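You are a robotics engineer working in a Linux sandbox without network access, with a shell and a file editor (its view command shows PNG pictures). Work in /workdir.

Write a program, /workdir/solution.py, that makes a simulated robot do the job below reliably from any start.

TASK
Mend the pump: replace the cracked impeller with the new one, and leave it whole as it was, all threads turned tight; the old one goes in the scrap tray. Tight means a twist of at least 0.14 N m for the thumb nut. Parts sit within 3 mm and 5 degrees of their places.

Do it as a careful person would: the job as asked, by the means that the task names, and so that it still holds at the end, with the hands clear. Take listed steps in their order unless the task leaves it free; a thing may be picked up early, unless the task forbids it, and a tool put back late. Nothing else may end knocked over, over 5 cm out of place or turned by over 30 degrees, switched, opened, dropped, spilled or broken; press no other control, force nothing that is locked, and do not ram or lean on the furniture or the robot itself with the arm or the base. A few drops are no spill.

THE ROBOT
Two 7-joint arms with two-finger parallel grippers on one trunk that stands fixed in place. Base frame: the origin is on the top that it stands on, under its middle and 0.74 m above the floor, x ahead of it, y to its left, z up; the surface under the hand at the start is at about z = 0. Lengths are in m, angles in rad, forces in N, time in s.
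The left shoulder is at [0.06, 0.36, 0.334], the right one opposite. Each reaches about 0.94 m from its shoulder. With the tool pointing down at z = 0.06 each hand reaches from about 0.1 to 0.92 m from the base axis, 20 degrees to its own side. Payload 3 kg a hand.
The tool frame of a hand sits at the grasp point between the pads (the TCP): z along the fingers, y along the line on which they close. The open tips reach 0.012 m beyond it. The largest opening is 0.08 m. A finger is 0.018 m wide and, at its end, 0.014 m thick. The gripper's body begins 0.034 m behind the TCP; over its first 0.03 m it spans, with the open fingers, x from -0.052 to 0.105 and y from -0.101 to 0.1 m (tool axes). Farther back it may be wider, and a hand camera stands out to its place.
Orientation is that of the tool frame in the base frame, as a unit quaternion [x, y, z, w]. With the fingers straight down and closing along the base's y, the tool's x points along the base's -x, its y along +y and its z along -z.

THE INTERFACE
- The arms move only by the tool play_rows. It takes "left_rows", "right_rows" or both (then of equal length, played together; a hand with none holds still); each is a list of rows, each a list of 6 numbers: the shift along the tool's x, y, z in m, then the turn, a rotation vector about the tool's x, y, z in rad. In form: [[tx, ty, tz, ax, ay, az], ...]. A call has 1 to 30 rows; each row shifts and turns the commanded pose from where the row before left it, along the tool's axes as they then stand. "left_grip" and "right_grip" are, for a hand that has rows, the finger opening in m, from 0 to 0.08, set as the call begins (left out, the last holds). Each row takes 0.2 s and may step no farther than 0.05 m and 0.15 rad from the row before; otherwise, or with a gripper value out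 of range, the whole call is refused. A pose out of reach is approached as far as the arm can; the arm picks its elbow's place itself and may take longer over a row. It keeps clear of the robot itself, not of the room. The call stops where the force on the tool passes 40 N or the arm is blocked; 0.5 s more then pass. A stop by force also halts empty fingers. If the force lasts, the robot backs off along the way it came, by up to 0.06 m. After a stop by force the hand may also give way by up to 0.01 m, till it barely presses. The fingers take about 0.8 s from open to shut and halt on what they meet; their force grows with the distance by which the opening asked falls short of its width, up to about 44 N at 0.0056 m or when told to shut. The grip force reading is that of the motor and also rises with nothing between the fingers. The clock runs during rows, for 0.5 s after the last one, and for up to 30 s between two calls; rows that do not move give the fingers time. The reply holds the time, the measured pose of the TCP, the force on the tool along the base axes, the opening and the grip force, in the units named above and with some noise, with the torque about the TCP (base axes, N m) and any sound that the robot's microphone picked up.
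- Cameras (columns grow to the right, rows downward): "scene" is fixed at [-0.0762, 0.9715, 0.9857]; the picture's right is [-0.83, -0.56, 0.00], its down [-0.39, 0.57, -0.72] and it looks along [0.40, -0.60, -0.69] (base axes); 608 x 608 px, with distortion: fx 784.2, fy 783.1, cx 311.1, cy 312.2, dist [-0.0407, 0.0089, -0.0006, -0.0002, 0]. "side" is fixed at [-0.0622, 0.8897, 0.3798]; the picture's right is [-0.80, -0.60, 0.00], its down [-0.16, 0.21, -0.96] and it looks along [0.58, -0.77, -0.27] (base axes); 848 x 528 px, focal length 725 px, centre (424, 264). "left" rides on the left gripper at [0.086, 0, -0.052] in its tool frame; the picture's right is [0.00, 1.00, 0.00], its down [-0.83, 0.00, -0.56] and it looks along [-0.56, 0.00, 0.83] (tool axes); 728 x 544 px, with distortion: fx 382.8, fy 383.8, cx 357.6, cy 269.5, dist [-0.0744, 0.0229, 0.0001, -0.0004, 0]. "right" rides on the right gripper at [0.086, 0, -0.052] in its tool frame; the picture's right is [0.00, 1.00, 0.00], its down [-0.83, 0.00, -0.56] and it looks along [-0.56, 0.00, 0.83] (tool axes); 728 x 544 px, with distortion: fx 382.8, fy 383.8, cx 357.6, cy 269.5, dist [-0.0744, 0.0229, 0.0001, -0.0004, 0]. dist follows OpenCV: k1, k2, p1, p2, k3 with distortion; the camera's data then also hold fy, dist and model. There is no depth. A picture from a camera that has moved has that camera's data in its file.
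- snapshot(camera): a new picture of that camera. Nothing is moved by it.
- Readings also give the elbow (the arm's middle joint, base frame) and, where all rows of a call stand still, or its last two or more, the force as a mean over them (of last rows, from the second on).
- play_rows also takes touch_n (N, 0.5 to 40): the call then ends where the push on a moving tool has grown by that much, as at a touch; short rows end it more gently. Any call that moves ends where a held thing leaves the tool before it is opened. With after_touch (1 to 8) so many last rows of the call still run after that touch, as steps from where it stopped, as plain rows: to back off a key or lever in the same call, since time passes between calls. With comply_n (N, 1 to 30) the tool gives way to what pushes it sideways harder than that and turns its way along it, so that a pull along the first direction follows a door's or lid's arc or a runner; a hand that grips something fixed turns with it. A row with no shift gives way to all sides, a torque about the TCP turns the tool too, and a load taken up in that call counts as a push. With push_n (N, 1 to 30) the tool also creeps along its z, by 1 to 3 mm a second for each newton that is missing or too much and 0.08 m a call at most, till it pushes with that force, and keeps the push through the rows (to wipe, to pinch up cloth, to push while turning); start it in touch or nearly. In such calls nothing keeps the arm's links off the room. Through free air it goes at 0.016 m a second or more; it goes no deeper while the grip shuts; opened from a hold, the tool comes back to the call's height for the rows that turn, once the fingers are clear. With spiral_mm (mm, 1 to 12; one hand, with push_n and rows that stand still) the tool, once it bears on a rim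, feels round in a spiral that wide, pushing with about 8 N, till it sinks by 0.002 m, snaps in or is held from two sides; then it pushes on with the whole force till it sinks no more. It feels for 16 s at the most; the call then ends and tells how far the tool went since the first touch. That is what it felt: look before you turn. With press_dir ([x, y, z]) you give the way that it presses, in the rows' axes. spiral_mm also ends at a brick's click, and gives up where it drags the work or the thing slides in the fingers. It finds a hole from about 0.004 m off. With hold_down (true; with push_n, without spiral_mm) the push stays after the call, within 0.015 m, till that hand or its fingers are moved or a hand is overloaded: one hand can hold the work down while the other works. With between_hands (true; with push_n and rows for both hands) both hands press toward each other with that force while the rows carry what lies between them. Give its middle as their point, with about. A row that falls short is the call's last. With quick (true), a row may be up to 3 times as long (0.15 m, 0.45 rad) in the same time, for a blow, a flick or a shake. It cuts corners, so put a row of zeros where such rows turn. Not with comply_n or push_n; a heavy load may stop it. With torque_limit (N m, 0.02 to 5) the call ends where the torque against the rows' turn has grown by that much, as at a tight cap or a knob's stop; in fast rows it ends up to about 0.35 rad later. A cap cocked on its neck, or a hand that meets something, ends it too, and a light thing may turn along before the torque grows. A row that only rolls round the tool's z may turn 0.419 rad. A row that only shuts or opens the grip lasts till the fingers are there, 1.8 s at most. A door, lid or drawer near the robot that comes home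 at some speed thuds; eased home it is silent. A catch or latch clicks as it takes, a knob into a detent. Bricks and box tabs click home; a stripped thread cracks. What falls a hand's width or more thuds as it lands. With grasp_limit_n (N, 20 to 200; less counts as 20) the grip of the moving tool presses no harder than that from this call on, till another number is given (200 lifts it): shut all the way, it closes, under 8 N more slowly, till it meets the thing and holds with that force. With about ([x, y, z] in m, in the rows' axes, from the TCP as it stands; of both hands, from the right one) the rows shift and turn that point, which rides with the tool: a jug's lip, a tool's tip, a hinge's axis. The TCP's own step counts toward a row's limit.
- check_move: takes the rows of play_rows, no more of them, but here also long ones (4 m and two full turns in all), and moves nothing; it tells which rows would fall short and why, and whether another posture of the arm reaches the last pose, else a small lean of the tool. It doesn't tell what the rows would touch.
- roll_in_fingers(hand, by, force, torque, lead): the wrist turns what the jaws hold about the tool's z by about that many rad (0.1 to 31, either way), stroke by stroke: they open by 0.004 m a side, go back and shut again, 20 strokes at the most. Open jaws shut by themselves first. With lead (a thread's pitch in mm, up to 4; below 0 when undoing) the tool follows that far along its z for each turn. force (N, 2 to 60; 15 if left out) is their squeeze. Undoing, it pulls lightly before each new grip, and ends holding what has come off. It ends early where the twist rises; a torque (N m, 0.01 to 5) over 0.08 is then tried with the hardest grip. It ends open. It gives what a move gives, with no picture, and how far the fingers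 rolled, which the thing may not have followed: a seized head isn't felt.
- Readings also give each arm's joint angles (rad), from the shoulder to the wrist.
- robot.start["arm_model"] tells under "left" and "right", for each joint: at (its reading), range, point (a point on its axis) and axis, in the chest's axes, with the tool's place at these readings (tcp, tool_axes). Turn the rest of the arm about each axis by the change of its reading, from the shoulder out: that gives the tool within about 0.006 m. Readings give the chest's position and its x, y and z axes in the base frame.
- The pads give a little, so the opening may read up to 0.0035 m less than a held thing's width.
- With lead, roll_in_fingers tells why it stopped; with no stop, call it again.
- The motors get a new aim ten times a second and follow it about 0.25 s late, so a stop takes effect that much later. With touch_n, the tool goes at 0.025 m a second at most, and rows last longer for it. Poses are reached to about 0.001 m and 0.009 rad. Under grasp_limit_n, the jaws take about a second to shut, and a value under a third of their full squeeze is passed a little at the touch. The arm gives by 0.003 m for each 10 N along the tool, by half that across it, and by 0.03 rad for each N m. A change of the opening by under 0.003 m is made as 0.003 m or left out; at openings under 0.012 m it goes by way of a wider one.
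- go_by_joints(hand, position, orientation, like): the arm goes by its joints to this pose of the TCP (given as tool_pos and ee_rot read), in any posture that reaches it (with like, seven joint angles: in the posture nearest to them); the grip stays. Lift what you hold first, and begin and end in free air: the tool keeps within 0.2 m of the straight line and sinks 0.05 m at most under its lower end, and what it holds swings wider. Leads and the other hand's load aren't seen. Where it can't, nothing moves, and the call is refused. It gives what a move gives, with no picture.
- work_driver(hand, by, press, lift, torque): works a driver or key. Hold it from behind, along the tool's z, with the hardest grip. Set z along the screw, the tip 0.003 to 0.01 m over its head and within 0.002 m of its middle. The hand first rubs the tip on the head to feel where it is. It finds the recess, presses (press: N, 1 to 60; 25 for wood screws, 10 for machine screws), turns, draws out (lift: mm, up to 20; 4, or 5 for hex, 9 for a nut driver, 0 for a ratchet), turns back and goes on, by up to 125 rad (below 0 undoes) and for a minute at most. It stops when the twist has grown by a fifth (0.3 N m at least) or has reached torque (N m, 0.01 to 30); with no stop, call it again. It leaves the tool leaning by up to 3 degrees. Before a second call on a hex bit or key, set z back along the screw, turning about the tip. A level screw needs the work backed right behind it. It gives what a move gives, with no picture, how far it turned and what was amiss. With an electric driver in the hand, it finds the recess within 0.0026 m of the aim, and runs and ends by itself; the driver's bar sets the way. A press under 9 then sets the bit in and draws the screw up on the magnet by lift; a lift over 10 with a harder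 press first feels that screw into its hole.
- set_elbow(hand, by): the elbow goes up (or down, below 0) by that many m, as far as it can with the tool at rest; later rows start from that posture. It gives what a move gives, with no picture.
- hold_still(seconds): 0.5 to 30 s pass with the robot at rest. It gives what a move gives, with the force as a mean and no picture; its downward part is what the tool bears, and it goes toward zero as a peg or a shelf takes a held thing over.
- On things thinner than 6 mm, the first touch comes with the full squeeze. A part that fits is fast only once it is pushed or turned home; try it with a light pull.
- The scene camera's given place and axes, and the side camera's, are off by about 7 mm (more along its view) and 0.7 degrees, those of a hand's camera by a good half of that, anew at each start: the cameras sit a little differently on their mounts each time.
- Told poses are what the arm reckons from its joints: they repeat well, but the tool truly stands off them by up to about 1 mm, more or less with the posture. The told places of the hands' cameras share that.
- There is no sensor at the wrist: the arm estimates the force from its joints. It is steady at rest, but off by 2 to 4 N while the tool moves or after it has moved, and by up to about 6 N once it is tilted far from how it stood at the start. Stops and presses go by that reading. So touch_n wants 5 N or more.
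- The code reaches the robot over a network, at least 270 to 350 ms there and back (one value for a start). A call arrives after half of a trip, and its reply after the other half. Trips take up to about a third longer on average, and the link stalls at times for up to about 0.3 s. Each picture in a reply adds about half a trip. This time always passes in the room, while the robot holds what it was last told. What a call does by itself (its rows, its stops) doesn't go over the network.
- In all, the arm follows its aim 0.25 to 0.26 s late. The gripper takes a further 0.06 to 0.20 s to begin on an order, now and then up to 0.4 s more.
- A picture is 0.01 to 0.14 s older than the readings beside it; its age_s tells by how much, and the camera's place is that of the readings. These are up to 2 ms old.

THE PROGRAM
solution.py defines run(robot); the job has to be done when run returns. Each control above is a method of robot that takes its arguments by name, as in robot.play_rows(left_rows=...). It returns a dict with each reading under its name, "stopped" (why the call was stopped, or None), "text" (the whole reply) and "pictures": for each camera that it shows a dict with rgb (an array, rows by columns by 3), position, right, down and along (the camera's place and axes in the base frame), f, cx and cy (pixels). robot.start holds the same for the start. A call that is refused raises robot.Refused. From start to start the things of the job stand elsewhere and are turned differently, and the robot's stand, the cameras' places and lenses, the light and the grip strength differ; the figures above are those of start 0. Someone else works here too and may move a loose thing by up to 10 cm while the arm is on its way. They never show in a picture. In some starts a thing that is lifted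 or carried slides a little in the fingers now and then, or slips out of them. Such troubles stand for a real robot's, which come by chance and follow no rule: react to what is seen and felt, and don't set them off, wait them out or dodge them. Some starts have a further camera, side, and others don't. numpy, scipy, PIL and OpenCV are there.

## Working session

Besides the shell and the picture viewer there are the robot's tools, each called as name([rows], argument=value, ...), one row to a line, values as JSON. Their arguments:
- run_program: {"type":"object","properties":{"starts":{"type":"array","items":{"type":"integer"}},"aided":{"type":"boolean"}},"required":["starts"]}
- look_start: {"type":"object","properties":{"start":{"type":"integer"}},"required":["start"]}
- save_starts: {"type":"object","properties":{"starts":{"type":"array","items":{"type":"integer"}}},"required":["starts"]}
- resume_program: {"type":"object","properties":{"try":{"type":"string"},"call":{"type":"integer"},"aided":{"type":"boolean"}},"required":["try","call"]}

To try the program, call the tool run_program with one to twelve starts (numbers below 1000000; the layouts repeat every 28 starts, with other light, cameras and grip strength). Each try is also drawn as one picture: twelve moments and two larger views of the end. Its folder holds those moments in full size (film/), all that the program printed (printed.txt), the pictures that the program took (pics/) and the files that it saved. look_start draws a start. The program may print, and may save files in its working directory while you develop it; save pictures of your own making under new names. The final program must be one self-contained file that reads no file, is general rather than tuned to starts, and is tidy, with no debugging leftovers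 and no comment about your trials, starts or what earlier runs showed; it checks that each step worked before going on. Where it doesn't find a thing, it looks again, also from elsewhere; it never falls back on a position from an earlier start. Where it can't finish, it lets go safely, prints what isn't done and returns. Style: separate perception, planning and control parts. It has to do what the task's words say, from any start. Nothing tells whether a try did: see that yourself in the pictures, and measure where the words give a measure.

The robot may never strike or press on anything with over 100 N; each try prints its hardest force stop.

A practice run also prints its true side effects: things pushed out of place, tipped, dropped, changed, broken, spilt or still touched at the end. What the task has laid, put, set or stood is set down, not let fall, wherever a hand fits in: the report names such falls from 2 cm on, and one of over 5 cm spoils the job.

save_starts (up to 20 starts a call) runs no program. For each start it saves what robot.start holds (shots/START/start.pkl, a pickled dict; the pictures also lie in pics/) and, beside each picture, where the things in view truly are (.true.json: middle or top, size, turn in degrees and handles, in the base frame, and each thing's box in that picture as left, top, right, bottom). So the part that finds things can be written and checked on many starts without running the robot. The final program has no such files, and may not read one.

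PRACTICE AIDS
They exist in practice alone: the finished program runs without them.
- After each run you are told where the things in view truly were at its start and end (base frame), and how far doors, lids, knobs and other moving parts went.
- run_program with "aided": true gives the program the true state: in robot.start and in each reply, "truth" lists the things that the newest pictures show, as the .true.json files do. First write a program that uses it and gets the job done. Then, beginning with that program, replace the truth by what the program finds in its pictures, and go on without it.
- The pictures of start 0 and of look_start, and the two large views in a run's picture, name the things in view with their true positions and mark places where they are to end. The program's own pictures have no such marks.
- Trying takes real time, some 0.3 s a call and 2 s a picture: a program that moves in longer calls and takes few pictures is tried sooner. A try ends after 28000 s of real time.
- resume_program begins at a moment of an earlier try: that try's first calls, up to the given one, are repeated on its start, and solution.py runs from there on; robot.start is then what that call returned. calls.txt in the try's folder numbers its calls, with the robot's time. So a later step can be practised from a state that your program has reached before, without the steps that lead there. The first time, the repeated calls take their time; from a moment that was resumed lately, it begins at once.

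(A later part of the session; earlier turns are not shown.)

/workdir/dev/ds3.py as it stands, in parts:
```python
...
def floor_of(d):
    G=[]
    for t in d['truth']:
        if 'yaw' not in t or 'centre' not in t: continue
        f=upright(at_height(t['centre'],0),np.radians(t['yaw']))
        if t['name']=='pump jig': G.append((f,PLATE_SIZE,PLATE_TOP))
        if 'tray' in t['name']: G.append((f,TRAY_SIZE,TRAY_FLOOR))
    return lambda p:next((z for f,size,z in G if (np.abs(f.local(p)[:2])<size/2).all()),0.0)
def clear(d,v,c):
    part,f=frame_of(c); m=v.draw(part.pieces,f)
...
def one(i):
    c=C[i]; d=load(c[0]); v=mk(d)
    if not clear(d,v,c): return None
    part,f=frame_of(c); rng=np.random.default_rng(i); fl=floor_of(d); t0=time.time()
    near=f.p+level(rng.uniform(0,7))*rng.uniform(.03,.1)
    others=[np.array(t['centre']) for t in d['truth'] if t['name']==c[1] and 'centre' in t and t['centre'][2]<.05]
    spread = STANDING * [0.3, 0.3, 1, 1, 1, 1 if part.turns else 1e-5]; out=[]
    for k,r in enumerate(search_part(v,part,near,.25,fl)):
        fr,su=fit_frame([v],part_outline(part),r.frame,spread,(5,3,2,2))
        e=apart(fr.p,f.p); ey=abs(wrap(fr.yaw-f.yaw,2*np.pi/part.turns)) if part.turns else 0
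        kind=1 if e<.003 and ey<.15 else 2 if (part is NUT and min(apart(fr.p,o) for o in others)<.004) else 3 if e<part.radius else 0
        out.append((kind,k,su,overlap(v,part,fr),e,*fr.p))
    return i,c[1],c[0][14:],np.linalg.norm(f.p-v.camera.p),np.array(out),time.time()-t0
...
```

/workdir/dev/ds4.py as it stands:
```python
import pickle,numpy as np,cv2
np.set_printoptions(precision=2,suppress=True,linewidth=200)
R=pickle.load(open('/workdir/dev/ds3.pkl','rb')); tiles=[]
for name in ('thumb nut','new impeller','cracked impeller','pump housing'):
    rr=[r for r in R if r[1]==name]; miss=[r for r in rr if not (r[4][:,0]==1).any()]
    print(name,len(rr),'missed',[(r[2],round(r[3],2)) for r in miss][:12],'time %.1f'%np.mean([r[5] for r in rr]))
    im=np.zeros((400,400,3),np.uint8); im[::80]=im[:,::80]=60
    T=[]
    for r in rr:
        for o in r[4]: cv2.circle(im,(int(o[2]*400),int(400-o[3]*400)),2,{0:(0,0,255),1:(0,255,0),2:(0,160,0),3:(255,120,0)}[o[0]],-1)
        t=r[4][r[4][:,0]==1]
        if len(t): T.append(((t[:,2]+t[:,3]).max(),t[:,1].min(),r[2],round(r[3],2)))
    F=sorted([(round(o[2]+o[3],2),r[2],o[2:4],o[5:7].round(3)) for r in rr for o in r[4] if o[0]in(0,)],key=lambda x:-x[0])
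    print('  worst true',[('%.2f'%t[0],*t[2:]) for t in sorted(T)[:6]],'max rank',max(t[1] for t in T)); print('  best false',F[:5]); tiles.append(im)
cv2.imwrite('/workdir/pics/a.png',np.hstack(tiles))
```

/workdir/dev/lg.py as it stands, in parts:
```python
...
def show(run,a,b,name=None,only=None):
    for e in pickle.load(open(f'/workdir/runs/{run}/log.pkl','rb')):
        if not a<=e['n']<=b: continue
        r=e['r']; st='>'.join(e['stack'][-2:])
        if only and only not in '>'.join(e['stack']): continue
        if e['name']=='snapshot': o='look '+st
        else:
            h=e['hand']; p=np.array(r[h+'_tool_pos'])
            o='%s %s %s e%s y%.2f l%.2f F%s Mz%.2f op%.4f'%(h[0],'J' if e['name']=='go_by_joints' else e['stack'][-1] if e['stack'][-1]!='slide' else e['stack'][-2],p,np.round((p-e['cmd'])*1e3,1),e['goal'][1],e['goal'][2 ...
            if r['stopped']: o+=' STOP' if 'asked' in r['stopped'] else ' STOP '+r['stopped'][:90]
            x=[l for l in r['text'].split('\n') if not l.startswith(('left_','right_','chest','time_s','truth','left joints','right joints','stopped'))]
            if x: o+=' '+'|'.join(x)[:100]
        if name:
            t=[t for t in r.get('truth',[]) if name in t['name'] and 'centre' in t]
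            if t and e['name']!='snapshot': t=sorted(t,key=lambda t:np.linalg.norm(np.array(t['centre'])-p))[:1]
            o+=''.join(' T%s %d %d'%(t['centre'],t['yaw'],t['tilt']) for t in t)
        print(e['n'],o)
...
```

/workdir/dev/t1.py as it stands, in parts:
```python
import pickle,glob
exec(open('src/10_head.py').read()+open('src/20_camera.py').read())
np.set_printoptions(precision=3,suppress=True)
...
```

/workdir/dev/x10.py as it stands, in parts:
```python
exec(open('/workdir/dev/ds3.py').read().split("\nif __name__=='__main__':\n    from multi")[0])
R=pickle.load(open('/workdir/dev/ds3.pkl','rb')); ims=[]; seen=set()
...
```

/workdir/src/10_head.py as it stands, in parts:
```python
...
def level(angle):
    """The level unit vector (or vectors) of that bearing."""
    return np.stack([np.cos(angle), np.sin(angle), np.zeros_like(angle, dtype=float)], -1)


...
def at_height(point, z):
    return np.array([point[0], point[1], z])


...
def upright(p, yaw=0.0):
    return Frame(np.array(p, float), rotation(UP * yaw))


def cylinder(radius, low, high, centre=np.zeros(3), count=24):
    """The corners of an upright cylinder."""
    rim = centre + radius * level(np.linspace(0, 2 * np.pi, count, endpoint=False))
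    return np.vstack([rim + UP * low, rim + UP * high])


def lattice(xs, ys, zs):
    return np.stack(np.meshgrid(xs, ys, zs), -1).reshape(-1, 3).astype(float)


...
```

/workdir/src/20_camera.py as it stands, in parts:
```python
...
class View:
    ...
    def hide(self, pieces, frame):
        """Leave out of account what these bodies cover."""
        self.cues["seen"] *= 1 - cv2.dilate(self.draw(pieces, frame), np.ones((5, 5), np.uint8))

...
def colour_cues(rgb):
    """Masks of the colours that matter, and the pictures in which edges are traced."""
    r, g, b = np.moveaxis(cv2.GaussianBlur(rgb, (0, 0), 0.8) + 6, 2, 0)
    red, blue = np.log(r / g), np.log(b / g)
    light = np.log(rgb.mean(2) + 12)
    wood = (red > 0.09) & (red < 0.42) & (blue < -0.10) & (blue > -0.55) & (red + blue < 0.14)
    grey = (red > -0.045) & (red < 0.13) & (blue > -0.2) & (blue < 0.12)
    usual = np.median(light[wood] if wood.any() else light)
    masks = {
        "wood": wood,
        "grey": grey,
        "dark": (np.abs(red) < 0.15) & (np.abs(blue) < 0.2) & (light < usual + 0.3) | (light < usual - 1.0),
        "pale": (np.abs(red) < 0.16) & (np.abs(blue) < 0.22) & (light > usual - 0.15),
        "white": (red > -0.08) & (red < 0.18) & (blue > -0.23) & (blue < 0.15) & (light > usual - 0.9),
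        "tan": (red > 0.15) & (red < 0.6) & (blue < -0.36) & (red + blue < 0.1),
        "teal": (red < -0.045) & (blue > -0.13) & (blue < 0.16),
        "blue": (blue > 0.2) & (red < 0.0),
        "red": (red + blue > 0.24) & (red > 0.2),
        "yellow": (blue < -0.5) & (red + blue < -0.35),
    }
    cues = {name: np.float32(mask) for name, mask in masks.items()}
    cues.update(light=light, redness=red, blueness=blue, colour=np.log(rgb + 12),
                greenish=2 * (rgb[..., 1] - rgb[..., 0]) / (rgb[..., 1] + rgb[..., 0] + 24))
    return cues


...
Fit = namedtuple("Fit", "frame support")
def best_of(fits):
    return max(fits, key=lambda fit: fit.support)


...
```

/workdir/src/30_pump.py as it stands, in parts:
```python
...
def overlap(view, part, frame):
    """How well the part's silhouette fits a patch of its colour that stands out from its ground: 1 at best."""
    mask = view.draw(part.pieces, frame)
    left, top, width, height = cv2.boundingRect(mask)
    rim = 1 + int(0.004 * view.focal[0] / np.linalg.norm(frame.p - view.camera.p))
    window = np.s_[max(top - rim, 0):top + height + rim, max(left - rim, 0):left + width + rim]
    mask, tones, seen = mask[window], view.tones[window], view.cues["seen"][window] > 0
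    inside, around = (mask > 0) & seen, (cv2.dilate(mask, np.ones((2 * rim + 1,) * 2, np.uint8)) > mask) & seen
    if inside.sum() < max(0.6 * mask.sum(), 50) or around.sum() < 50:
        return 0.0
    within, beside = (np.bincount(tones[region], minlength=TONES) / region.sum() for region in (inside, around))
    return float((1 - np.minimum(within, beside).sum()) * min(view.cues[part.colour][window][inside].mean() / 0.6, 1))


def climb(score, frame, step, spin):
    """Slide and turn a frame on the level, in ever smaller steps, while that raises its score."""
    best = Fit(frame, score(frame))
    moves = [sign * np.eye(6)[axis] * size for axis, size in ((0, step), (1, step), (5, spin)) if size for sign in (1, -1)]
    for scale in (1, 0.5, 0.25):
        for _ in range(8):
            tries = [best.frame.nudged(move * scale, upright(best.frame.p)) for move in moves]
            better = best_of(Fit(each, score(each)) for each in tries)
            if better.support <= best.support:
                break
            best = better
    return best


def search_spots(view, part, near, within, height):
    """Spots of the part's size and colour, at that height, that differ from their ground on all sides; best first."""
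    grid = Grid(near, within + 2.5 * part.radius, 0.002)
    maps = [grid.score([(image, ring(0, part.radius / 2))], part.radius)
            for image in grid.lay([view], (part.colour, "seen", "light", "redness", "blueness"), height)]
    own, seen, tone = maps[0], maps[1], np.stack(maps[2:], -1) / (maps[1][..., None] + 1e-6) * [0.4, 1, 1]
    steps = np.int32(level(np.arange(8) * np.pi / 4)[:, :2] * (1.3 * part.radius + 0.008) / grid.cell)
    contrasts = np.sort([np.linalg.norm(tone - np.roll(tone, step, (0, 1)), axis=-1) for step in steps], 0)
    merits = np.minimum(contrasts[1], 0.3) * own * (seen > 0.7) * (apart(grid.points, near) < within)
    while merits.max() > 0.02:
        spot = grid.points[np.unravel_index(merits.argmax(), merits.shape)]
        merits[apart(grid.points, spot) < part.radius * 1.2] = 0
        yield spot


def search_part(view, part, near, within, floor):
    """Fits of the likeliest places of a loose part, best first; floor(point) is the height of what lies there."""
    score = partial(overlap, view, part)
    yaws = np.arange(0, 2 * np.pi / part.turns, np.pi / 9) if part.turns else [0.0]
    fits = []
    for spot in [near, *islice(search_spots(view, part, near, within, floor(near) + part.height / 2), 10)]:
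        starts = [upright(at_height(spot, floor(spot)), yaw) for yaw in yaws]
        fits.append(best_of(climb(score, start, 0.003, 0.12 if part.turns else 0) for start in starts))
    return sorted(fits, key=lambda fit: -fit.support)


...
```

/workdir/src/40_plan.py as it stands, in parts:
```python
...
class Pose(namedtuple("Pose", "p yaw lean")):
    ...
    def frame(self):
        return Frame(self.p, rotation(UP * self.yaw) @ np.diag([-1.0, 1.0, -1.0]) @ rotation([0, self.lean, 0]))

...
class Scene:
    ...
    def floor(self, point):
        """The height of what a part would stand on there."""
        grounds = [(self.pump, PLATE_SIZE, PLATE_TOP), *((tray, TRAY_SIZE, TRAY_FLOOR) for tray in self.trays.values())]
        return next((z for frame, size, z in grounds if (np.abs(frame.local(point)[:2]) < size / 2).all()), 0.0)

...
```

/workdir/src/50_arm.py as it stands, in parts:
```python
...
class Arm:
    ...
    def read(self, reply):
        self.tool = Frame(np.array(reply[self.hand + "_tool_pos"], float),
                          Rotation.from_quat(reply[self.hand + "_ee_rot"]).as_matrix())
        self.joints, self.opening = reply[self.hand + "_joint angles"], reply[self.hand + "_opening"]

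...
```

View /workdir/pics/a.png

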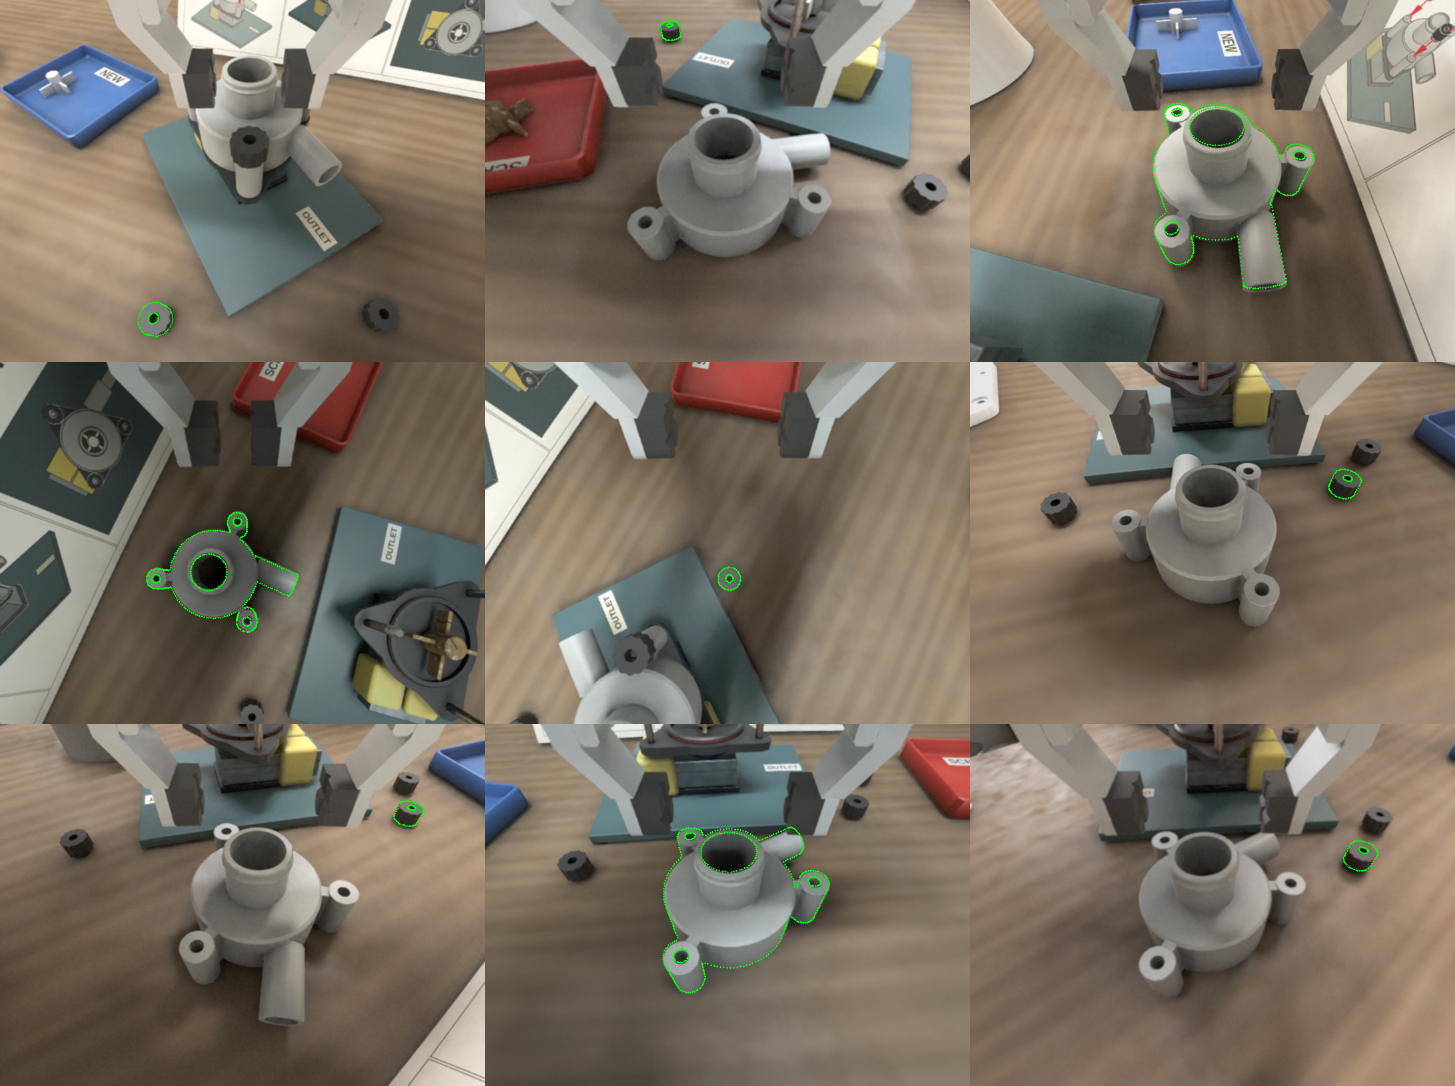

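```bash
cd /workdir && python - <<'E'
p='src/30_pump.py'; s=open(p).read()
s=s.replace('''    return float((1 - np.minimum(within, beside).sum()) * min(view.cues[part.colour][window][inside].mean() / 0.6, 1))
''','''    own = view.cues[part.colour][window]
    distinct = (1 - np.minimum(within, beside).sum()) * min(own[inside].mean() / 0.6, 1)
    return float(0.7 * distinct + 0.3 * (own[inside].mean() - own[around].mean()))
''')
s=s.replace('''    score = partial(overlap, view, part)
    yaws = np.arange(0, 2 * np.pi / part.turns, np.pi / 9) if part.turns else [0.0]
    fits = []
    for spot in [near, *islice(search_spots(view, part, near, within, floor(near) + part.height / 2), 10)]:
        starts = [upright(at_height(spot, floor(spot)), yaw) for yaw in yaws]
        fits.append(best_of(climb(score, start, 0.003, 0.12 if part.turns else 0) for start in starts))
    return sorted(fits, key=lambda fit: -fit.support)
''','''    def grounded(frame):
        return frame._replace(p=at_height(frame.p, floor(frame.p)))

    def score(frame):
        return overlap(view, part, grounded(frame))

    yaws = np.arange(0, 2 * np.pi / part.turns, np.pi / 9) if part.turns else [0.0]
    spots = search_spots(view, part, near, within, floor(near) + part.height / 2)
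    fits = [best_of(climb(score, upright(spot, yaw), max(part.radius / 10, 0.003), 0.12 if part.turns else 0) for yaw in yaws)
            for spot in [near, *islice(spots, int(0.24 / part.radius))]]
    return sorted((Fit(grounded(frame), support) for frame, support in fits), key=lambda fit: -fit.support)
''')
s=s.replace('''(1.3 * part.radius + 0.008)''','''(part.radius + 0.014)''')
s=s.replace("for scale in (1, 0.5, 0.25):","for scale in (1, 0.5, 0.25, 0.125):")
open(p,'w').write(s)
p='src/20_camera.py'; s=open(p).read()
s=s.replace("(light < usual + 0.3) | (light < usual - 1.0)","(light < usual + 0.5) | (light < usual - 1.0)")
open(p,'w').write(s)
p='dev/ds3.py'; s=open(p).read()
s=s.replace('''    near=f.p+level''','''    for t in d['truth']:
        if t['name']=='pump jig':
            P=upright(at_height(t['centre'],0),np.radians(t['yaw'])); v.hide([cylinder(.056,.04,.099),cylinder(.018,.04,.109),cylinder(.01,.06,.082,np.array([.06,.018,0]))],P)
        if t['name']=='pump leaflet':
            y=np.radians(t['yaw'])+np.pi/2; L=upright(at_height(t['centre'],0)-0.0965*level(y),y)
            v.hide([lattice([.02],[-.21,.21],[.03]).tolist()+lattice([.17],[-.21,.21],[.265]).tolist()],L) if 0 else None
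    near=f.p+level''')
open(p,'w').write(s)
E
time OMP_NUM_THREADS=1 timeout 570 python dev/ds3.py; python dev/ds4.py | sed 's/np.float64//g; s/array//g'
```

```text
thumb nut 230 missed [('022_start10/v0273.pkl', (0.32)), ('022_start26/v0290.pkl', (0.27))] time 0.6
  worst true [('1.42', '022_start3/v0213.pkl', (0.15)), ('1.45', '022_start3/v0209.pkl', (0.16)), ('1.48', '022_start7/v0282.pkl', (0.22)), ('1.48', '022_start10/v0316.pkl', (0.24)), ('1.49', '022_start7/v0228.pkl', (0.21)), ('1.53', '022_start3/v0419.pkl', (0.14))] max rank 8.0
  best false [((1.67), '022_start7/v0228.pkl', ([0.82, 0.85]), ([0.2 , 0.03])), ((1.59), '022_start7/v0233.pkl', ([0.7 , 0.89]), ([ 0.57, -0.06])), ((1.55), '022_start17/v0269.pkl', ([0.73, 0.81]), ([0.56, 0.03])), ((1.54), '020_start9/v0299.pkl', ([0.77, 0.78]), ([ 0.35, -0.11])), ((1.53), '020_start9/v0407.pkl', ([0.77, 0.77]), ([ 0.35, -0.11]))]
new impeller 67 missed [] time 1.7
  worst true [('1.65', '022_start7/v0253.pkl', (0.15)), ('1.65', '022_start7/v0261.pkl', (0.15)), ('1.68', '022_start5/v0257.pkl', (0.15)), ('1.70', '022_start11/v0290.pkl', (0.24)), ('1.71', '022_start24/v0267.pkl', (0.24)), ('1.71', '022_start7/v0249.pkl', (0.24))] max rank 0.0
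  best false [((1.08), '020_start9/v0360.pkl', ([0.33, 0.75]), ([ 0.35, -0.1 ])), ((1.05), '020_start9/v0360.pkl', ([0.33, 0.71]), ([ 0.35, -0.1 ])), ((0.98), '022_start0/v0263.pkl', ([0.28, 0.7 ]), ([0.48, 0.27])), ((0.97), '020_start9/v0360.pkl', ([0.3 , 0.67]), ([0.16, 0.08])), ((0.96), '020_start9/v0357.pkl', ([0.2 , 0.76]), ([0.16, 0.08]))]
cracked impeller 16 missed [] time 0.7
  worst true [('1.55', '022_start10/v0511.pkl', (0.32)), ('1.59', '020_start2/v0244.pkl', (0.14)), ('1.60', '022_start2/v0244.pkl', (0.14)), ('1.62', '022_start5/v0247.pkl', (0.15)), ('1.63', '022_start11/v0245.pkl', (0.15)), ('1.66', '022_start7/v0246.pkl', (0.15))] max rank 0.0
  best false [((0.82), '022_start24/v0250.pkl', ([0.23, 0.59]), ([ 0.15, -0.07])), ((0.77), '022_start24/v0247.pkl', ([0.3 , 0.47]), ([ 0.15, -0.07])), ((0.57), '022_start24/v0247.pkl', ([0.03, 0.54]), ([ 0.14, -0.08])), ((0.43), '022_start26/v0247.pkl', ([0.33, 0.1 ]), ([ 0.32, -0.22])), ((0.4), '022_start5/v0247.pkl', ([0.37, 0.03]), ([ 0.38, -0.17]))]
pump housing 17 missed [] time 6.2
  worst true [('1.58', '022_start7/v0282.pkl', (0.16)), ('1.61', '022_start7/v0228.pkl', (0.16)), ('1.64', '022_start10/v0273.pkl', (0.16)), ('1.65', '022_start3/v0273.pkl', (0.17)), ('1.66', '022_start0/v0284.pkl', (0.16)), ('1.70', '022_start0/v0229.pkl', (0.17))] max rank 0.0
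  best false [((1.13), '022_start17/v0235.pkl', ([0.35, 0.78]), ([ 0.45, -0.05])), ((1.08), '022_start14/v0228.pkl', ([0.33, 0.75]), ([ 0.43, -0.03])), ((1.07), '022_start17/v0232.pkl', ([0.3 , 0.77]), ([ 0.62, -0.19])), ((0.98), '022_start17/v0228.pkl', ([0.45, 0.53]), ([ 0.52, -0.05])), ((0.98), '022_start17/v0235.pkl', ([0.25, 0.73]), ([ 0.45, -0.04]))]
real	3m18.275s
user	6m22.415s
sys	0m5.094s
```

View /workdir/pics/a.png

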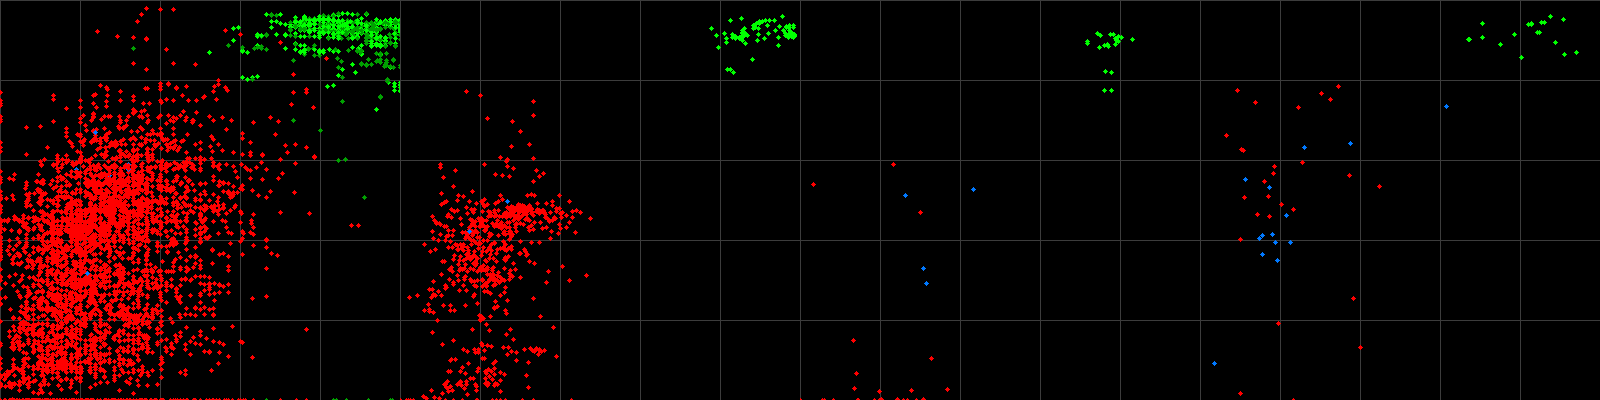

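```bash
cd /workdir && sed -i "s/if not l.startswith(('left_'/if not l.startswith(('head pan','left_'/" dev/lg.py; grep -n SETB runs/022_start17/note.txt runs/022_start10/note.txt; python dev/lg.py 022_start17 214 236 housing | cut -c1-230; python dev/lg.py 022_start10 444 466 "thumb nut" | cut -c1-250
```

```text
runs/022_start17/note.txt:27:SETBACK call 224 the housing slipped out of the fingers
runs/022_start10/note.txt:44:SETBACK call 294 the thumb nut has been moved
runs/022_start10/note.txt:47:SETBACK call 302 the thumb nut has been moved
runs/022_start10/note.txt:57:SETBACK call 494 stopped in row 1 (left hand): the force on the tool passed its limit at 40 N (the readings are from after the stop); the commanded pose is now the measured one
214 look lift_off>hover T[0.188, -0.146, 0.081] -78 0
215 l lift_off [ 0.1772 -0.1405  0.1398] e[ 0.   0.4 -0.2] y-1.34 l0.00 F[1.3 0.6 1.2] Mz-0.17 op0.0463 T[0.188, -0.146, 0.081] -78 0
216 l lower [ 0.1769 -0.141   0.1008] e[-0.3 -0.1 -0.2] y-1.34 l0.00 F[-0.3 -0.2  1.1] Mz-0.08 op0.0463 T[0.188, -0.146, 0.081] -78 0
217 l grip [ 0.1767 -0.1409  0.1006] e[-0.5  0.  -0.4] y-1.34 l0.00 F[-0.2 -0.2  1.1] Mz-0.07 op0.0313 T[0.188, -0.146, 0.081] -78 0
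218 l rise [ 0.1773 -0.1408  0.1148] e[ 0.1  0.1 -0.2] y-1.34 l0.00 F[ 2.2  1.2 -1.4] Mz-0.23 op0.0313 T[0.188, -0.146, 0.095] -78 0
219 l rise [ 0.1768 -0.141   0.1486] e[-0.4 -0.1 -0.4] y-1.34 l0.00 F[ 0.   0.6 -1.9] Mz-0.15 op0.0313 T[0.188, -0.146, 0.129] -78 0
220 l travel [ 0.1776 -0.1411  0.1611] e[ 0.4 -0.2 -0.5] y-1.34 l0.00 F[ 0.6  1.  -0.9] Mz-0.18 op0.0313 T[0.189, -0.146, 0.141] -78 0
221 l J [ 0.3119 -0.1116  0.1616] e[-0.7  0.  -0. ] y-3.04 l0.00 F[1.4 1.5 0. ] Mz0.07 op0.0313 T[0.306, -0.122, 0.142] -175 0
222 l lower [ 0.3125 -0.1119  0.0865] e[-0.1 -0.3 -0.1] y-3.04 l0.00 F[1.  1.4 0.2] Mz-0.05 op0.0313 T[0.306, -0.122, 0.067] -175 0
223 look park>set_down T[0.306, -0.122, 0.067] -175 0
224 l lower [ 0.3123 -0.1117  0.0719] e[0. 0. 0.] y-3.04 l0.00 F[0.8 0.8 1.4] Mz-0.14 op0.0000 STOP stopped in row 5 (left hand): the held thing left the tool; the commanded pose is now the  T[0.328, -0.12, 0.027] -176 0
225 l grip [ 0.3123 -0.1117  0.0719] e[0. 0. 0.] y-3.04 l0.00 F[0.8 0.9 1.5] Mz-0.13 op0.0120 T[0.328, -0.12, 0.027] -176 0
226 l rise [ 0.3121 -0.1117  0.1073] e[-0.2  0.   0.4] y-3.04 l0.00 F[0.6 0.6 1.1] Mz-0.13 op0.0120 T[0.328, -0.12, 0.027] -176 0
227 l J [ 0.338  -0.1607  0.1525] e[-0.  -0.3  0.2] y-1.08 l0.45 F[0.7 2.  0.3] Mz0.08 op0.0120 T[0.328, -0.12, 0.027] -176 0
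228 look locate>views_around T[0.328, -0.12, 0.027] -176 0
229 l J [0.2393 0.0251 0.2997] e[ 0.2  0.4 -0.3] y-1.08 l0.45 F[-0.4 -0.2 -0.3] Mz0.00 op0.0120 T[0.328, -0.12, 0.027] -176 0
230 l J [0.2995 0.6195 0.3996] e[-0.5 -0.3 -0.4] y0.83 l0.00 F[ 1.8 -0.3  0.8] Mz-0.23 op0.0120 T[0.328, -0.12, 0.027] -176 0
231 r J [ 0.3761 -0.074   0.1523] e[-0.3  0.2  0. ] y0.73 l0.45 F[ 1.1  0.8 -0.4] Mz0.04 op0.0800 T[0.328, -0.12, 0.027] -176 0
232 look locate>views_around T[0.328, -0.12, 0.027] -176 0
233 r grip [ 0.3763 -0.0742  0.1523] e[-0.1  0.   0. ] y0.73 l0.45 F[ 1.   0.7 -0.5] Mz0.05 op0.0460 T[0.328, -0.12, 0.027] -176 0
234 r J [ 0.3346 -0.1103  0.0871] e[-0.5 -0.6  0.1] y3.09 l0.00 F[0.  1.  0.4] Mz-0.11 op0.0460 T[0.328, -0.12, 0.027] -176 0
235 look stow>pick_up T[0.328, -0.12, 0.027] -176 0
236 r pick_up [ 0.3348 -0.1102  0.0871] e[-0.5 -0.3  0.1] y3.09 l0.00 F[-0.1  0.9  0.5] Mz-0.11 op0.0460 T[0.328, -0.12, 0.027] -176 0
444 look bring>hover T[0.27, -0.023, 0.091] -29 0 T[0.223, 0.041, 0.091] -12 0 T[0.19, -0.033, 0.127] -97 1
445 l start_nut [ 0.1908 -0.0304  0.1345] e[ 0.1  0.3 -0.5] y-2.52 l0.00 F[0.4 0.2 0.7] Mz-0.08 op0.0182 T[0.19, -0.031, 0.127] -97 1
446 l stroke [ 0.1906 -0.0303  0.1343] e[-0.1  0.4 -0.7] y-1.67 l0.00 F[-0.3  0.2  1.5] Mz-0.05 op0.0182 T[0.191, -0.031, 0.127] -49 1
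447 l feel_in [ 0.1904 -0.0304  0.1354] e[-0.3  0.3  0.4] y-1.67 l0.00 F[ 2.   0.9 -0.4] Mz0.02 op0.0182 T[0.191, -0.031, 0.128] -48 1
448 l lower [ 0.1905 -0.0303  0.1114] e[-0.2  0.4  0.4] y-1.67 l0.00 F[-1.5  0.1  2.8] Mz0.01 op0.0182 T[0.191, -0.031, 0.104] -48 0
449 l lower [ 0.1902 -0.0309  0.1048] e[-0.5 -0.2  0. ] y-1.67 l0.00 F[-0.8 -0.1  2. ] Mz-0.02 op0.0182 STOP T[0.19, -0.031, 0.097] -48 0
450 l stroke [ 0.1909 -0.0313  0.1044] e[ 0.2 -0.6  0.9] y-3.37 l0.00 F[-1.3  2.3  5.1] Mz0.00 op0.0182 T[0.19, -0.031, 0.097] -146 0
451 l rise [ 0.1906 -0.0309  0.1044] e[-0.1 -0.2 -3.1] y-3.37 l0.00 F[-0.7 -4.8 -8.3] Mz0.02 op0.0182 T[0.19, -0.031, 0.097] -146 0
452 l holds_fast [ 0.1906 -0.0309  0.1044] e[-0.1 -0.2  0.9] y-3.37 l0.00 F[-0.9  1.2  1.6] Mz0.04 op0.0182 T[0.19, -0.031, 0.097] -146 0
453 l stroke [ 0.1907 -0.0307  0.105 ] e[0.1 0.2 0.3] y-1.67 l0.00 F[1.  2.  1.5] Mz-0.11 op0.0282 T[0.19, -0.031, 0.097] -146 0
454 l stroke [ 0.1898 -0.0307  0.1046] e[-0.8  0.2 -0.1] y-3.37 l0.00 F[-5.6  1.2  2.3] Mz0.01 op0.0181 T[0.19, -0.031, 0.096] 117 0
455 l stroke [ 0.1902 -0.031   0.1043] e[-0.4 -0.1 -0.1] y-1.67 l0.00 F[-1.   0.1  1.1] Mz-0.05 op0.0282 T[0.19, -0.031, 0.096] 117 0
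456 l stroke [ 0.1902 -0.0309  0.1041] e[-0.4  0.  -0.3] y-3.37 l0.00 F[-3.1 -0.6  2. ] Mz-0.06 op0.0186 T[0.19, -0.031, 0.096] 19 0
457 l stroke [ 0.1908 -0.0313  0.104 ] e[ 0.2 -0.4 -0.1] y-1.67 l0.00 F[0.  1.4 1.7] Mz-0.10 op0.0285 T[0.19, -0.031, 0.096] 19 0
458 l stroke [ 0.1895 -0.0307  0.1036] e[-1.1  0.2 -0.5] y-3.37 l0.00 F[-4.3  0.7  1.2] Mz-0.14 op0.0179 T[0.19, -0.031, 0.096] -79 0
459 l stroke [ 0.1905 -0.0308  0.104 ] e[-0.1  0.1  0.1] y-1.67 l0.00 F[-0.4  0.8  2.3] Mz-0.03 op0.0280 T[0.19, -0.031, 0.096] -79 0
460 l stroke [ 0.19   -0.0309  0.1036] e[-0.6  0.  -0.3] y-3.37 l0.00 F[-3.1  1.2  1.6] Mz0.02 op0.0184 T[0.19, -0.031, 0.096] -176 0
461 l stroke [ 0.1903 -0.0309  0.1035] e[-0.3  0.  -0.1] y-1.67 l0.00 F[0.  0.8 0.4] Mz0.07 op0.0285 T[0.19, -0.031, 0.096] -176 0
462 l stroke [ 0.1898 -0.031   0.1029] e[-0.8 -0.1 -0.7] y-3.37 l0.00 F[-5.2  1.4  1.6] Mz0.03 op0.0184 T[0.19, -0.031, 0.095] 86 0
463 l stroke [ 0.1906 -0.0306  0.1038] e[0.  0.3 0.5] y-1.67 l0.00 F[0.3 1.  1.5] Mz-0.10 op0.0285 T[0.19, -0.031, 0.095] 86 0
464 l stroke [ 0.1903 -0.0311  0.1035] e[-0.3 -0.2  0.2] y-3.37 l0.00 F[-0.4  0.2  0.5] Mz0.01 op0.0182 T[0.19, -0.031, 0.095] -12 0
465 l stroke [ 0.1905 -0.0305  0.1033] e[-0.1  0.4  0.2] y-1.67 l0.00 F[0.9 0.  0.8] Mz-0.01 op0.0282 T[0.19, -0.031, 0.095] -11 0
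466 l stroke [ 0.1892 -0.0307  0.1029] e[-1.4  0.2 -0.2] y-3.37 l0.00 F[-3.5  0.8  3.1] Mz-0.08 op0.0186 T[0.19, -0.031, 0.095] -109 0
```

```bash
cd /workdir && python dev/lg.py 022_start10 486 512 "thumb nut" | cut -c1-190; grep -A8 "tighten thumb nut 1" runs/022_start10/note.txt | head -3; python dev/lg.py 022_start10 512 560 "thumb nut" | grep -v look | cut -c1-150
```

```text
486 l stroke [ 0.1898 -0.0315  0.1002] e[-0.8 -0.6 -0.2] y-3.37 l0.00 F[-1.1 -3.6  1.7] Mz0.01 op0.0182 T[0.19, -0.031, 0.092] -10 0
487 l stroke [ 0.1906 -0.0309  0.1001] e[0. 0. 0.] y-1.67 l0.00 F[-0.2 -0.1  1.8] Mz-0.21 op0.0282 T[0.19, -0.031, 0.092] -10 0
488 l stroke [ 0.19   -0.0316  0.0997] e[-0.6 -0.7 -0.4] y-3.37 l0.00 F[-2.1 -3.9  1.9] Mz-0.07 op0.0186 T[0.19, -0.031, 0.092] -108 0
489 l stroke [ 0.1902 -0.0314  0.0998] e[-0.4 -0.5 -0. ] y-1.67 l0.00 F[-0.3  0.7  2. ] Mz-0.13 op0.0285 T[0.19, -0.031, 0.092] -108 0
490 l stroke [ 0.1895 -0.0316  0.0994] e[-1.1 -0.7 -0.4] y-3.37 l0.00 F[-4.6 -2.3  0.5] Mz-0.17 op0.0182 T[0.189, -0.031, 0.092] 153 0
491 l stroke [ 0.1906 -0.0309  0.0993] e[ 0.   0.  -0.2] y-1.67 l0.00 F[-0.6  0.   1.3] Mz0.03 op0.0282 T[0.189, -0.031, 0.092] 153 0
492 l stroke [ 0.1897 -0.0313  0.099 ] e[-0.9 -0.4 -0.5] y-3.37 l0.00 F[-4.4  0.9  1.4] Mz-0.05 op0.0181 T[0.189, -0.031, 0.091] 55 0
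493 l stroke [ 0.1909 -0.031   0.0987] e[ 0.3 -0.1 -0.6] y-1.67 l0.00 F[-0.8 -0.2  1.9] Mz-0.10 op0.0282 T[0.189, -0.031, 0.091] 55 0
494 l stroke [ 0.1887 -0.0306  0.0986] e[0. 0. 0.] y-3.37 l0.00 F[-0.2 -0.1  0.9] Mz-0.04 op0.0186 STOP stopped in row 1 (left hand): the force on the tool passed its limit at 40 N (the read
495 l grip [ 0.1887 -0.0306  0.0985] e[ 0.   0.  -0.1] y-1.67 l0.00 F[-0.5  0.2  1.5] Mz0.01 op0.0306 stops so far: 1, the hardest at 40 N T[0.189, -0.031, 0.091] 55 0
496 l rise [ 0.1883 -0.031   0.1342] e[-0.4 -0.4  0.6] y-1.67 l0.00 F[0.2 1.4 1.3] Mz-0.09 op0.0306 stops so far: 1, the hardest at 40 N T[0.189, -0.031, 0.091] 55 0
497 l grip [ 0.1884 -0.0309  0.1339] e[-0.3 -0.3  0.3] y-1.67 l0.00 F[-0.1  0.7  1.1] Mz-0.10 op0.0275 stops so far: 1, the hardest at 40 N T[0.189, -0.031, 0.091] 55 0
498 l travel [ 0.1883 -0.0308  0.1488] e[-0.4 -0.2  0.2] y-1.67 l0.00 F[-1.2  0.6  1.1] Mz-0.17 op0.0275 stops so far: 1, the hardest at 40 N T[0.189, -0.031, 0.091] 55 0
499 l J [ 0.1907 -0.0308  0.1487] e[-0.  -0.1  0.1] y-2.52 l0.00 F[-0.3  0.7  1.2] Mz-0.11 op0.0275 stops so far: 1, the hardest at 40 N T[0.189, -0.031, 0.091] 55 0
500 l lower [ 0.1907 -0.031   0.1347] e[-0.  -0.3 -0.3] y-2.52 l0.00 F[-0.8  0.9  1.4] Mz0.03 op0.0275 stops so far: 1, the hardest at 40 N T[0.189, -0.031, 0.091] 55 0
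501 look come_to_nut>hover T[0.268, -0.024, 0.091] -30 0 T[0.223, 0.041, 0.091] -14 0 T[0.189, -0.031, 0.091] 55 0
502 l come_to_nut [ 0.189  -0.0307  0.1348] e[-0.1 -0.5 -0.2] y-2.54 l0.00 F[0.3 0.4 2.8] Mz-0.01 op0.0275 stops so far: 1, the hardest at 40 N T[0.189, -0.031, 0.091] 55 0
503 l lower [ 0.1893 -0.0305  0.0993] e[ 0.2 -0.3  0. ] y-2.54 l0.00 F[-0.1  1.   1.3] Mz0.06 op0.0275 stops so far: 1, the hardest at 40 N T[0.189, -0.031, 0.091] 55 0
504 l grip [ 0.1893 -0.0306  0.0994] e[ 0.2 -0.4  0.1] y-2.54 l0.00 F[-0.1 -0.1  1.4] Mz0.04 op0.0184 stops so far: 1, the hardest at 40 N T[0.189, -0.031, 0.091] 55 0
505 l stroke [ 0.1893 -0.0304  0.0991] e[ 0.2 -0.2 -0.2] y-1.69 l0.00 F[0.  0.5 1.6] Mz-0.12 op0.0285 stops so far: 1, the hardest at 40 N T[0.189, -0.031, 0.091] 55 0
506 l stroke [ 0.1892 -0.031   0.0988] e[ 0.1 -0.8 -0.5] y-3.39 l0.00 F[-0.6 -5.7  2.3] Mz0.07 op0.0186 stops so far: 1, the hardest at 40 N T[0.189, -0.031, 0.091] -43 0
507 l grip [ 0.1892 -0.0312  0.0988] e[ 0.1 -1.  -0.5] y-3.39 l0.00 F[-0.5 -0.9  2. ] Mz0.00 op0.0285 stops so far: 1, the hardest at 40 N T[0.189, -0.031, 0.091] -43 0
508 l rise [ 0.1889 -0.0302  0.1344] e[-0.2  0.   0.1] y-3.39 l0.00 F[-0.3  0.3  1.2] Mz-0.10 op0.0285 stops so far: 1, the hardest at 40 N T[0.189, -0.031, 0.091] -43 0
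509 l grip [ 0.1889 -0.0303  0.1341] e[-0.2 -0.1 -0.2] y-3.39 l0.00 F[-0.3  0.4  1. ] Mz-0.09 op0.0285 stops so far: 1, the hardest at 40 N T[0.189, -0.031, 0.091] -43 0
510 l J [ 0.2684 -0.0245  0.1348] e[-0.1 -0.4 -0.2] y-0.45 l0.00 F[-0.5  0.4  1.3] Mz-0.04 op0.0285 stops so far: 1, the hardest at 40 N T[0.268, -0.025, 0.091] -30 0
511 look come_to_nut>hover T[0.268, -0.025, 0.091] -30 0 T[0.223, 0.041, 0.091] -14 0 T[0.189, -0.031, 0.091] -43 0
512 l come_to_nut [ 0.2683 -0.0246  0.1349] e[ 0.1 -0.4 -0.1] y-0.45 l0.00 F[-0.4  0.5  1.2] Mz-0.03 op0.0285 stops so far: 1, the hardest at 40 N T[0.268, -0.025, 0.091] -30 0
== tighten thumb nut 1 call 508 t 1199.5
   511 refine_pump  [ 0.2268 -0.0042  0.    ] yaw -115.8 tilt 0.0
== tighten thumb nut 2 call 522 t 1228.2
512 l come_to_nut [ 0.2683 -0.0246  0.1349] e[ 0.1 -0.4 -0.1] y-0.45 l0.00 F[-0.4  0.5  1.2] Mz-0.03 op0.0285 stops so far: 1, the hardest at 40 N T[0
513 l lower [ 0.2679 -0.0243  0.0991] e[-0.3 -0.1  0.1] y-0.45 l0.00 F[-1.2  0.5  0. ] Mz0.00 op0.0285 stops so far: 1, the hardest at 40 N T[0.268, -
514 l grip [ 0.2678 -0.0246  0.0992] e[-0.4 -0.4  0.2] y-0.45 l0.00 F[-1.1 -1.7  0.3] Mz-0.06 op0.0182 stops so far: 1, the hardest at 40 N T[0.268, -
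515 l stroke [ 0.2677 -0.0242  0.0989] e[-0.5  0.  -0.1] y0.40 l0.00 F[-0.6 -0.3  0.3] Mz-0.10 op0.0283 stops so far: 1, the hardest at 40 N T[0.268, 
516 l stroke [ 0.268  -0.0245  0.0988] e[-0.2 -0.3 -0.2] y-1.30 l0.00 F[-0.6 -0.2  1.9] Mz0.06 op0.0182 stops so far: 1, the hardest at 40 N T[0.268, 
517 l stroke [ 0.2677 -0.0243  0.0995] e[-0.5 -0.1  0.5] y0.40 l0.00 F[-0.9  0.2  2.3] Mz-0.07 op0.0283 stops so far: 1, the hardest at 40 N T[0.268, 
518 l stroke [ 0.268  -0.0245  0.0988] e[-0.2 -0.3 -0.2] y-1.30 l0.00 F[ 0.1 -0.5  2.8] Mz0.19 op0.0182 stops so far: 1, the hardest at 40 N T[0.268, 
519 l stroke [ 0.2681 -0.0243  0.0994] e[-0.1 -0.1  0.4] y-0.45 l0.00 F[ 0.3 -0.2  0. ] Mz-0.15 op0.0283 stops so far: 1, the hardest at 40 N T[0.268,
520 l stroke [ 0.2678 -0.0245  0.0991] e[0. 0. 0.] y-0.85 l0.00 F[-0.2  0.7  1.2] Mz-0.01 op0.0181 STOP stops so far: 1, the hardest at 40 N T[0.268, 
521 l grip [ 0.2678 -0.0245  0.099 ] e[ 0.   0.  -0.1] y-0.46 l-0.00 F[-0.4  0.4  1.5] Mz-0.01 op0.0282 stops so far: 1, the hardest at 40 N T[0.268, 
522 l rise [ 0.2678 -0.0245  0.1347] e[0.  0.  0.6] y-0.46 l-0.00 F[-0.7  0.3  0. ] Mz-0.08 op0.0282 stops so far: 1, the hardest at 40 N T[0.268, -0.
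523 l grip [ 0.2677 -0.0245  0.1343] e[-0.1  0.   0.2] y-0.46 l-0.00 F[-0.7  0.1  0.1] Mz-0.09 op0.0282 stops so far: 1, the hardest at 40 N T[0.268, 
524 l J [0.2229 0.0415 0.1347] e[-0.5 -0.1 -0.3] y-1.50 l0.00 F[0.4 0.1 0.9] Mz-0.11 op0.0282 stops so far: 1, the hardest at 40 N T[0.223, 0.041, 0.0
526 l come_to_nut [0.223  0.0414 0.1347] e[-0.3 -0.4 -0.3] y-1.49 l0.00 F[ 0.4 -0.1  0.7] Mz-0.10 op0.0282 stops so far: 1, the hardest at 40 N T[0.22
527 l lower [0.2234 0.0415 0.0992] e[ 0.1 -0.3  0.2] y-1.49 l0.00 F[-1.4  0.4  1.7] Mz-0.03 op0.0282 stops so far: 1, the hardest at 40 N T[0.223, 0.0
528 l grip [0.223  0.0415 0.0993] e[-0.3 -0.3  0.3] y-1.49 l0.00 F[-3.5  1.1  2.1] Mz-0.05 op0.0182 stops so far: 1, the hardest at 40 N T[0.223, 0.04
529 l stroke [0.2229 0.0414 0.0993] e[-0.4 -0.4  0.3] y-0.64 l0.00 F[-0.8  0.3  0.8] Mz-0.09 op0.0282 stops so far: 1, the hardest at 40 N T[0.223, 0.
530 l stroke [0.2232 0.0414 0.0991] e[-0.1 -0.4  0.1] y-2.34 l0.00 F[-0.8 -1.4  1.3] Mz0.19 op0.0182 stops so far: 1, the hardest at 40 N T[0.223, 0.0
531 l stroke [0.2232 0.0416 0.0992] e[-0.1 -0.2  0.2] y-0.64 l0.00 F[-1.1  0.9  0.9] Mz-0.15 op0.0283 stops so far: 1, the hardest at 40 N T[0.223, 0.
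532 l stroke [0.2232 0.0414 0.099 ] e[-0.1 -0.4 -0. ] y-2.34 l0.00 F[-1.4  0.5  2.9] Mz0.12 op0.0182 stops so far: 1, the hardest at 40 N T[0.223, 0.0
533 l stroke [0.2233 0.0415 0.099 ] e[-0.  -0.3 -0. ] y-1.49 l0.00 F[0.1 0.4 1.7] Mz-0.02 op0.0282 stops so far: 1, the hardest at 40 N T[0.223, 0.041
534 l stroke [0.223  0.0415 0.099 ] e[0. 0. 0.] y-1.89 l0.00 F[0.4 0.2 1.8] Mz-0.10 op0.0184 STOP stops so far: 1, the hardest at 40 N T[0.223, 0.041,
535 l grip [0.223  0.0415 0.0989] e[ 0.   0.  -0.1] y-1.56 l-0.00 F[1.6 1.1 1.2] Mz-0.07 op0.0285 stops so far: 1, the hardest at 40 N T[0.223, 0.041,
536 l rise [0.2227 0.0417 0.1339] e[-0.3  0.2 -0.1] y-1.56 l-0.00 F[-0.2  0.7 -1.1] Mz-0.17 op0.0285 stops so far: 1, the hardest at 40 N T[0.223, 0.0
537 l grip [0.2228 0.0417 0.1338] e[-0.2  0.2 -0.2] y-1.56 l-0.00 F[ 0.  1. -1.] Mz-0.18 op0.0285 stops so far: 1, the hardest at 40 N T[0.223, 0.041,
538 l J [ 0.1885 -0.0301  0.1352] e[-0.5  0.   0.2] y-2.54 l0.00 F[0.9 0.2 0.7] Mz-0.21 op0.0285 stops so far: 1, the hardest at 40 N T[0.189, -0.031,
540 l come_to_nut [ 0.1886 -0.0301  0.1353] e[-0.4 -0.2  0.3] y-2.54 l0.00 F[-0.3 -0.1  1.1] Mz-0.21 op0.0285 stops so far: 1, the hardest at 40 N T[0
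541 l lower [ 0.1883 -0.0302  0.0988] e[-0.7 -0.3 -0.2] y-2.54 l0.00 F[ 0.2 -0.2  1.7] Mz-0.06 op0.0285 stops so far: 1, the hardest at 40 N T[0.189, 
542 l grip [ 0.1884 -0.0303  0.0988] e[-0.6 -0.4 -0.2] y-2.54 l0.00 F[ 0.3 -0.3  1.2] Mz0.04 op0.0184 stops so far: 1, the hardest at 40 N T[0.188, -0
543 l stroke [ 0.1886 -0.0298  0.0994] e[-0.4  0.1  0.4] y-1.69 l0.00 F[ 0.4 -1.1  1. ] Mz-0.07 op0.0285 stops so far: 1, the hardest at 40 N T[0.188,
544 l stroke [ 0.1892 -0.0306  0.0994] e[ 0.2 -0.7  0.4] y-3.39 l0.00 F[0.1 2.3 3.4] Mz0.28 op0.0181 stops so far: 1, the hardest at 40 N T[0.188, -0.
545 l stroke [ 0.1886 -0.0296  0.0995] e[-0.4  0.3  0.5] y-1.69 l0.00 F[-0.5  0.4  2.5] Mz-0.12 op0.0282 stops so far: 1, the hardest at 40 N T[0.188,
546 l stroke [ 0.1887 -0.0304  0.0995] e[-0.3 -0.5  0.5] y-3.39 l0.00 F[-0.3  1.5  1.8] Mz-0.10 op0.0181 stops so far: 1, the hardest at 40 N T[0.188,
547 l stroke [ 0.1887 -0.0297  0.0994] e[-0.3  0.2  0.4] y-2.54 l0.00 F[-0.7  1.2  1.2] Mz-0.11 op0.0282 stops so far: 1, the hardest at 40 N T[0.188,
548 l stroke [ 0.1889 -0.0297  0.0994] e[0. 0. 0.] y-2.94 l0.00 F[ 0.6 -0.2  1. ] Mz-0.21 op0.0182 STOP stops so far: 1, the hardest at 40 N T[0.188, 
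549 l grip [ 0.1889 -0.0297  0.0993] e[ 0.   0.  -0.1] y-2.57 l0.00 F[0.3 0.3 0.6] Mz-0.13 op0.0282 stops so far: 1, the hardest at 40 N T[0.188, -0.0
550 l rise [ 0.1885 -0.0296  0.1348] e[-0.4  0.1  0.4] y-2.57 l0.00 F[-0.1 -0.2  0.7] Mz-0.23 op0.0282 stops so far: 1, the hardest at 40 N T[0.188, -
551 l J [ 0.2493 -0.0537  0.2127] e[-0.5  0.1  0.4] y-1.14 l0.45 F[-0.4  1.8 -0.3] Mz-0.19 op0.0282 stops so far: 1, the hardest at 40 N T[0.268, -0.0
553 l J [0.2998 0.6196 0.3995] e[-0.5 -0.4 -0.5] y0.83 l0.00 F[-0.3  1.   1.3] Mz-0.12 op0.0282 stops so far: 1, the hardest at 40 N T[0.223, 0.042, 0
```

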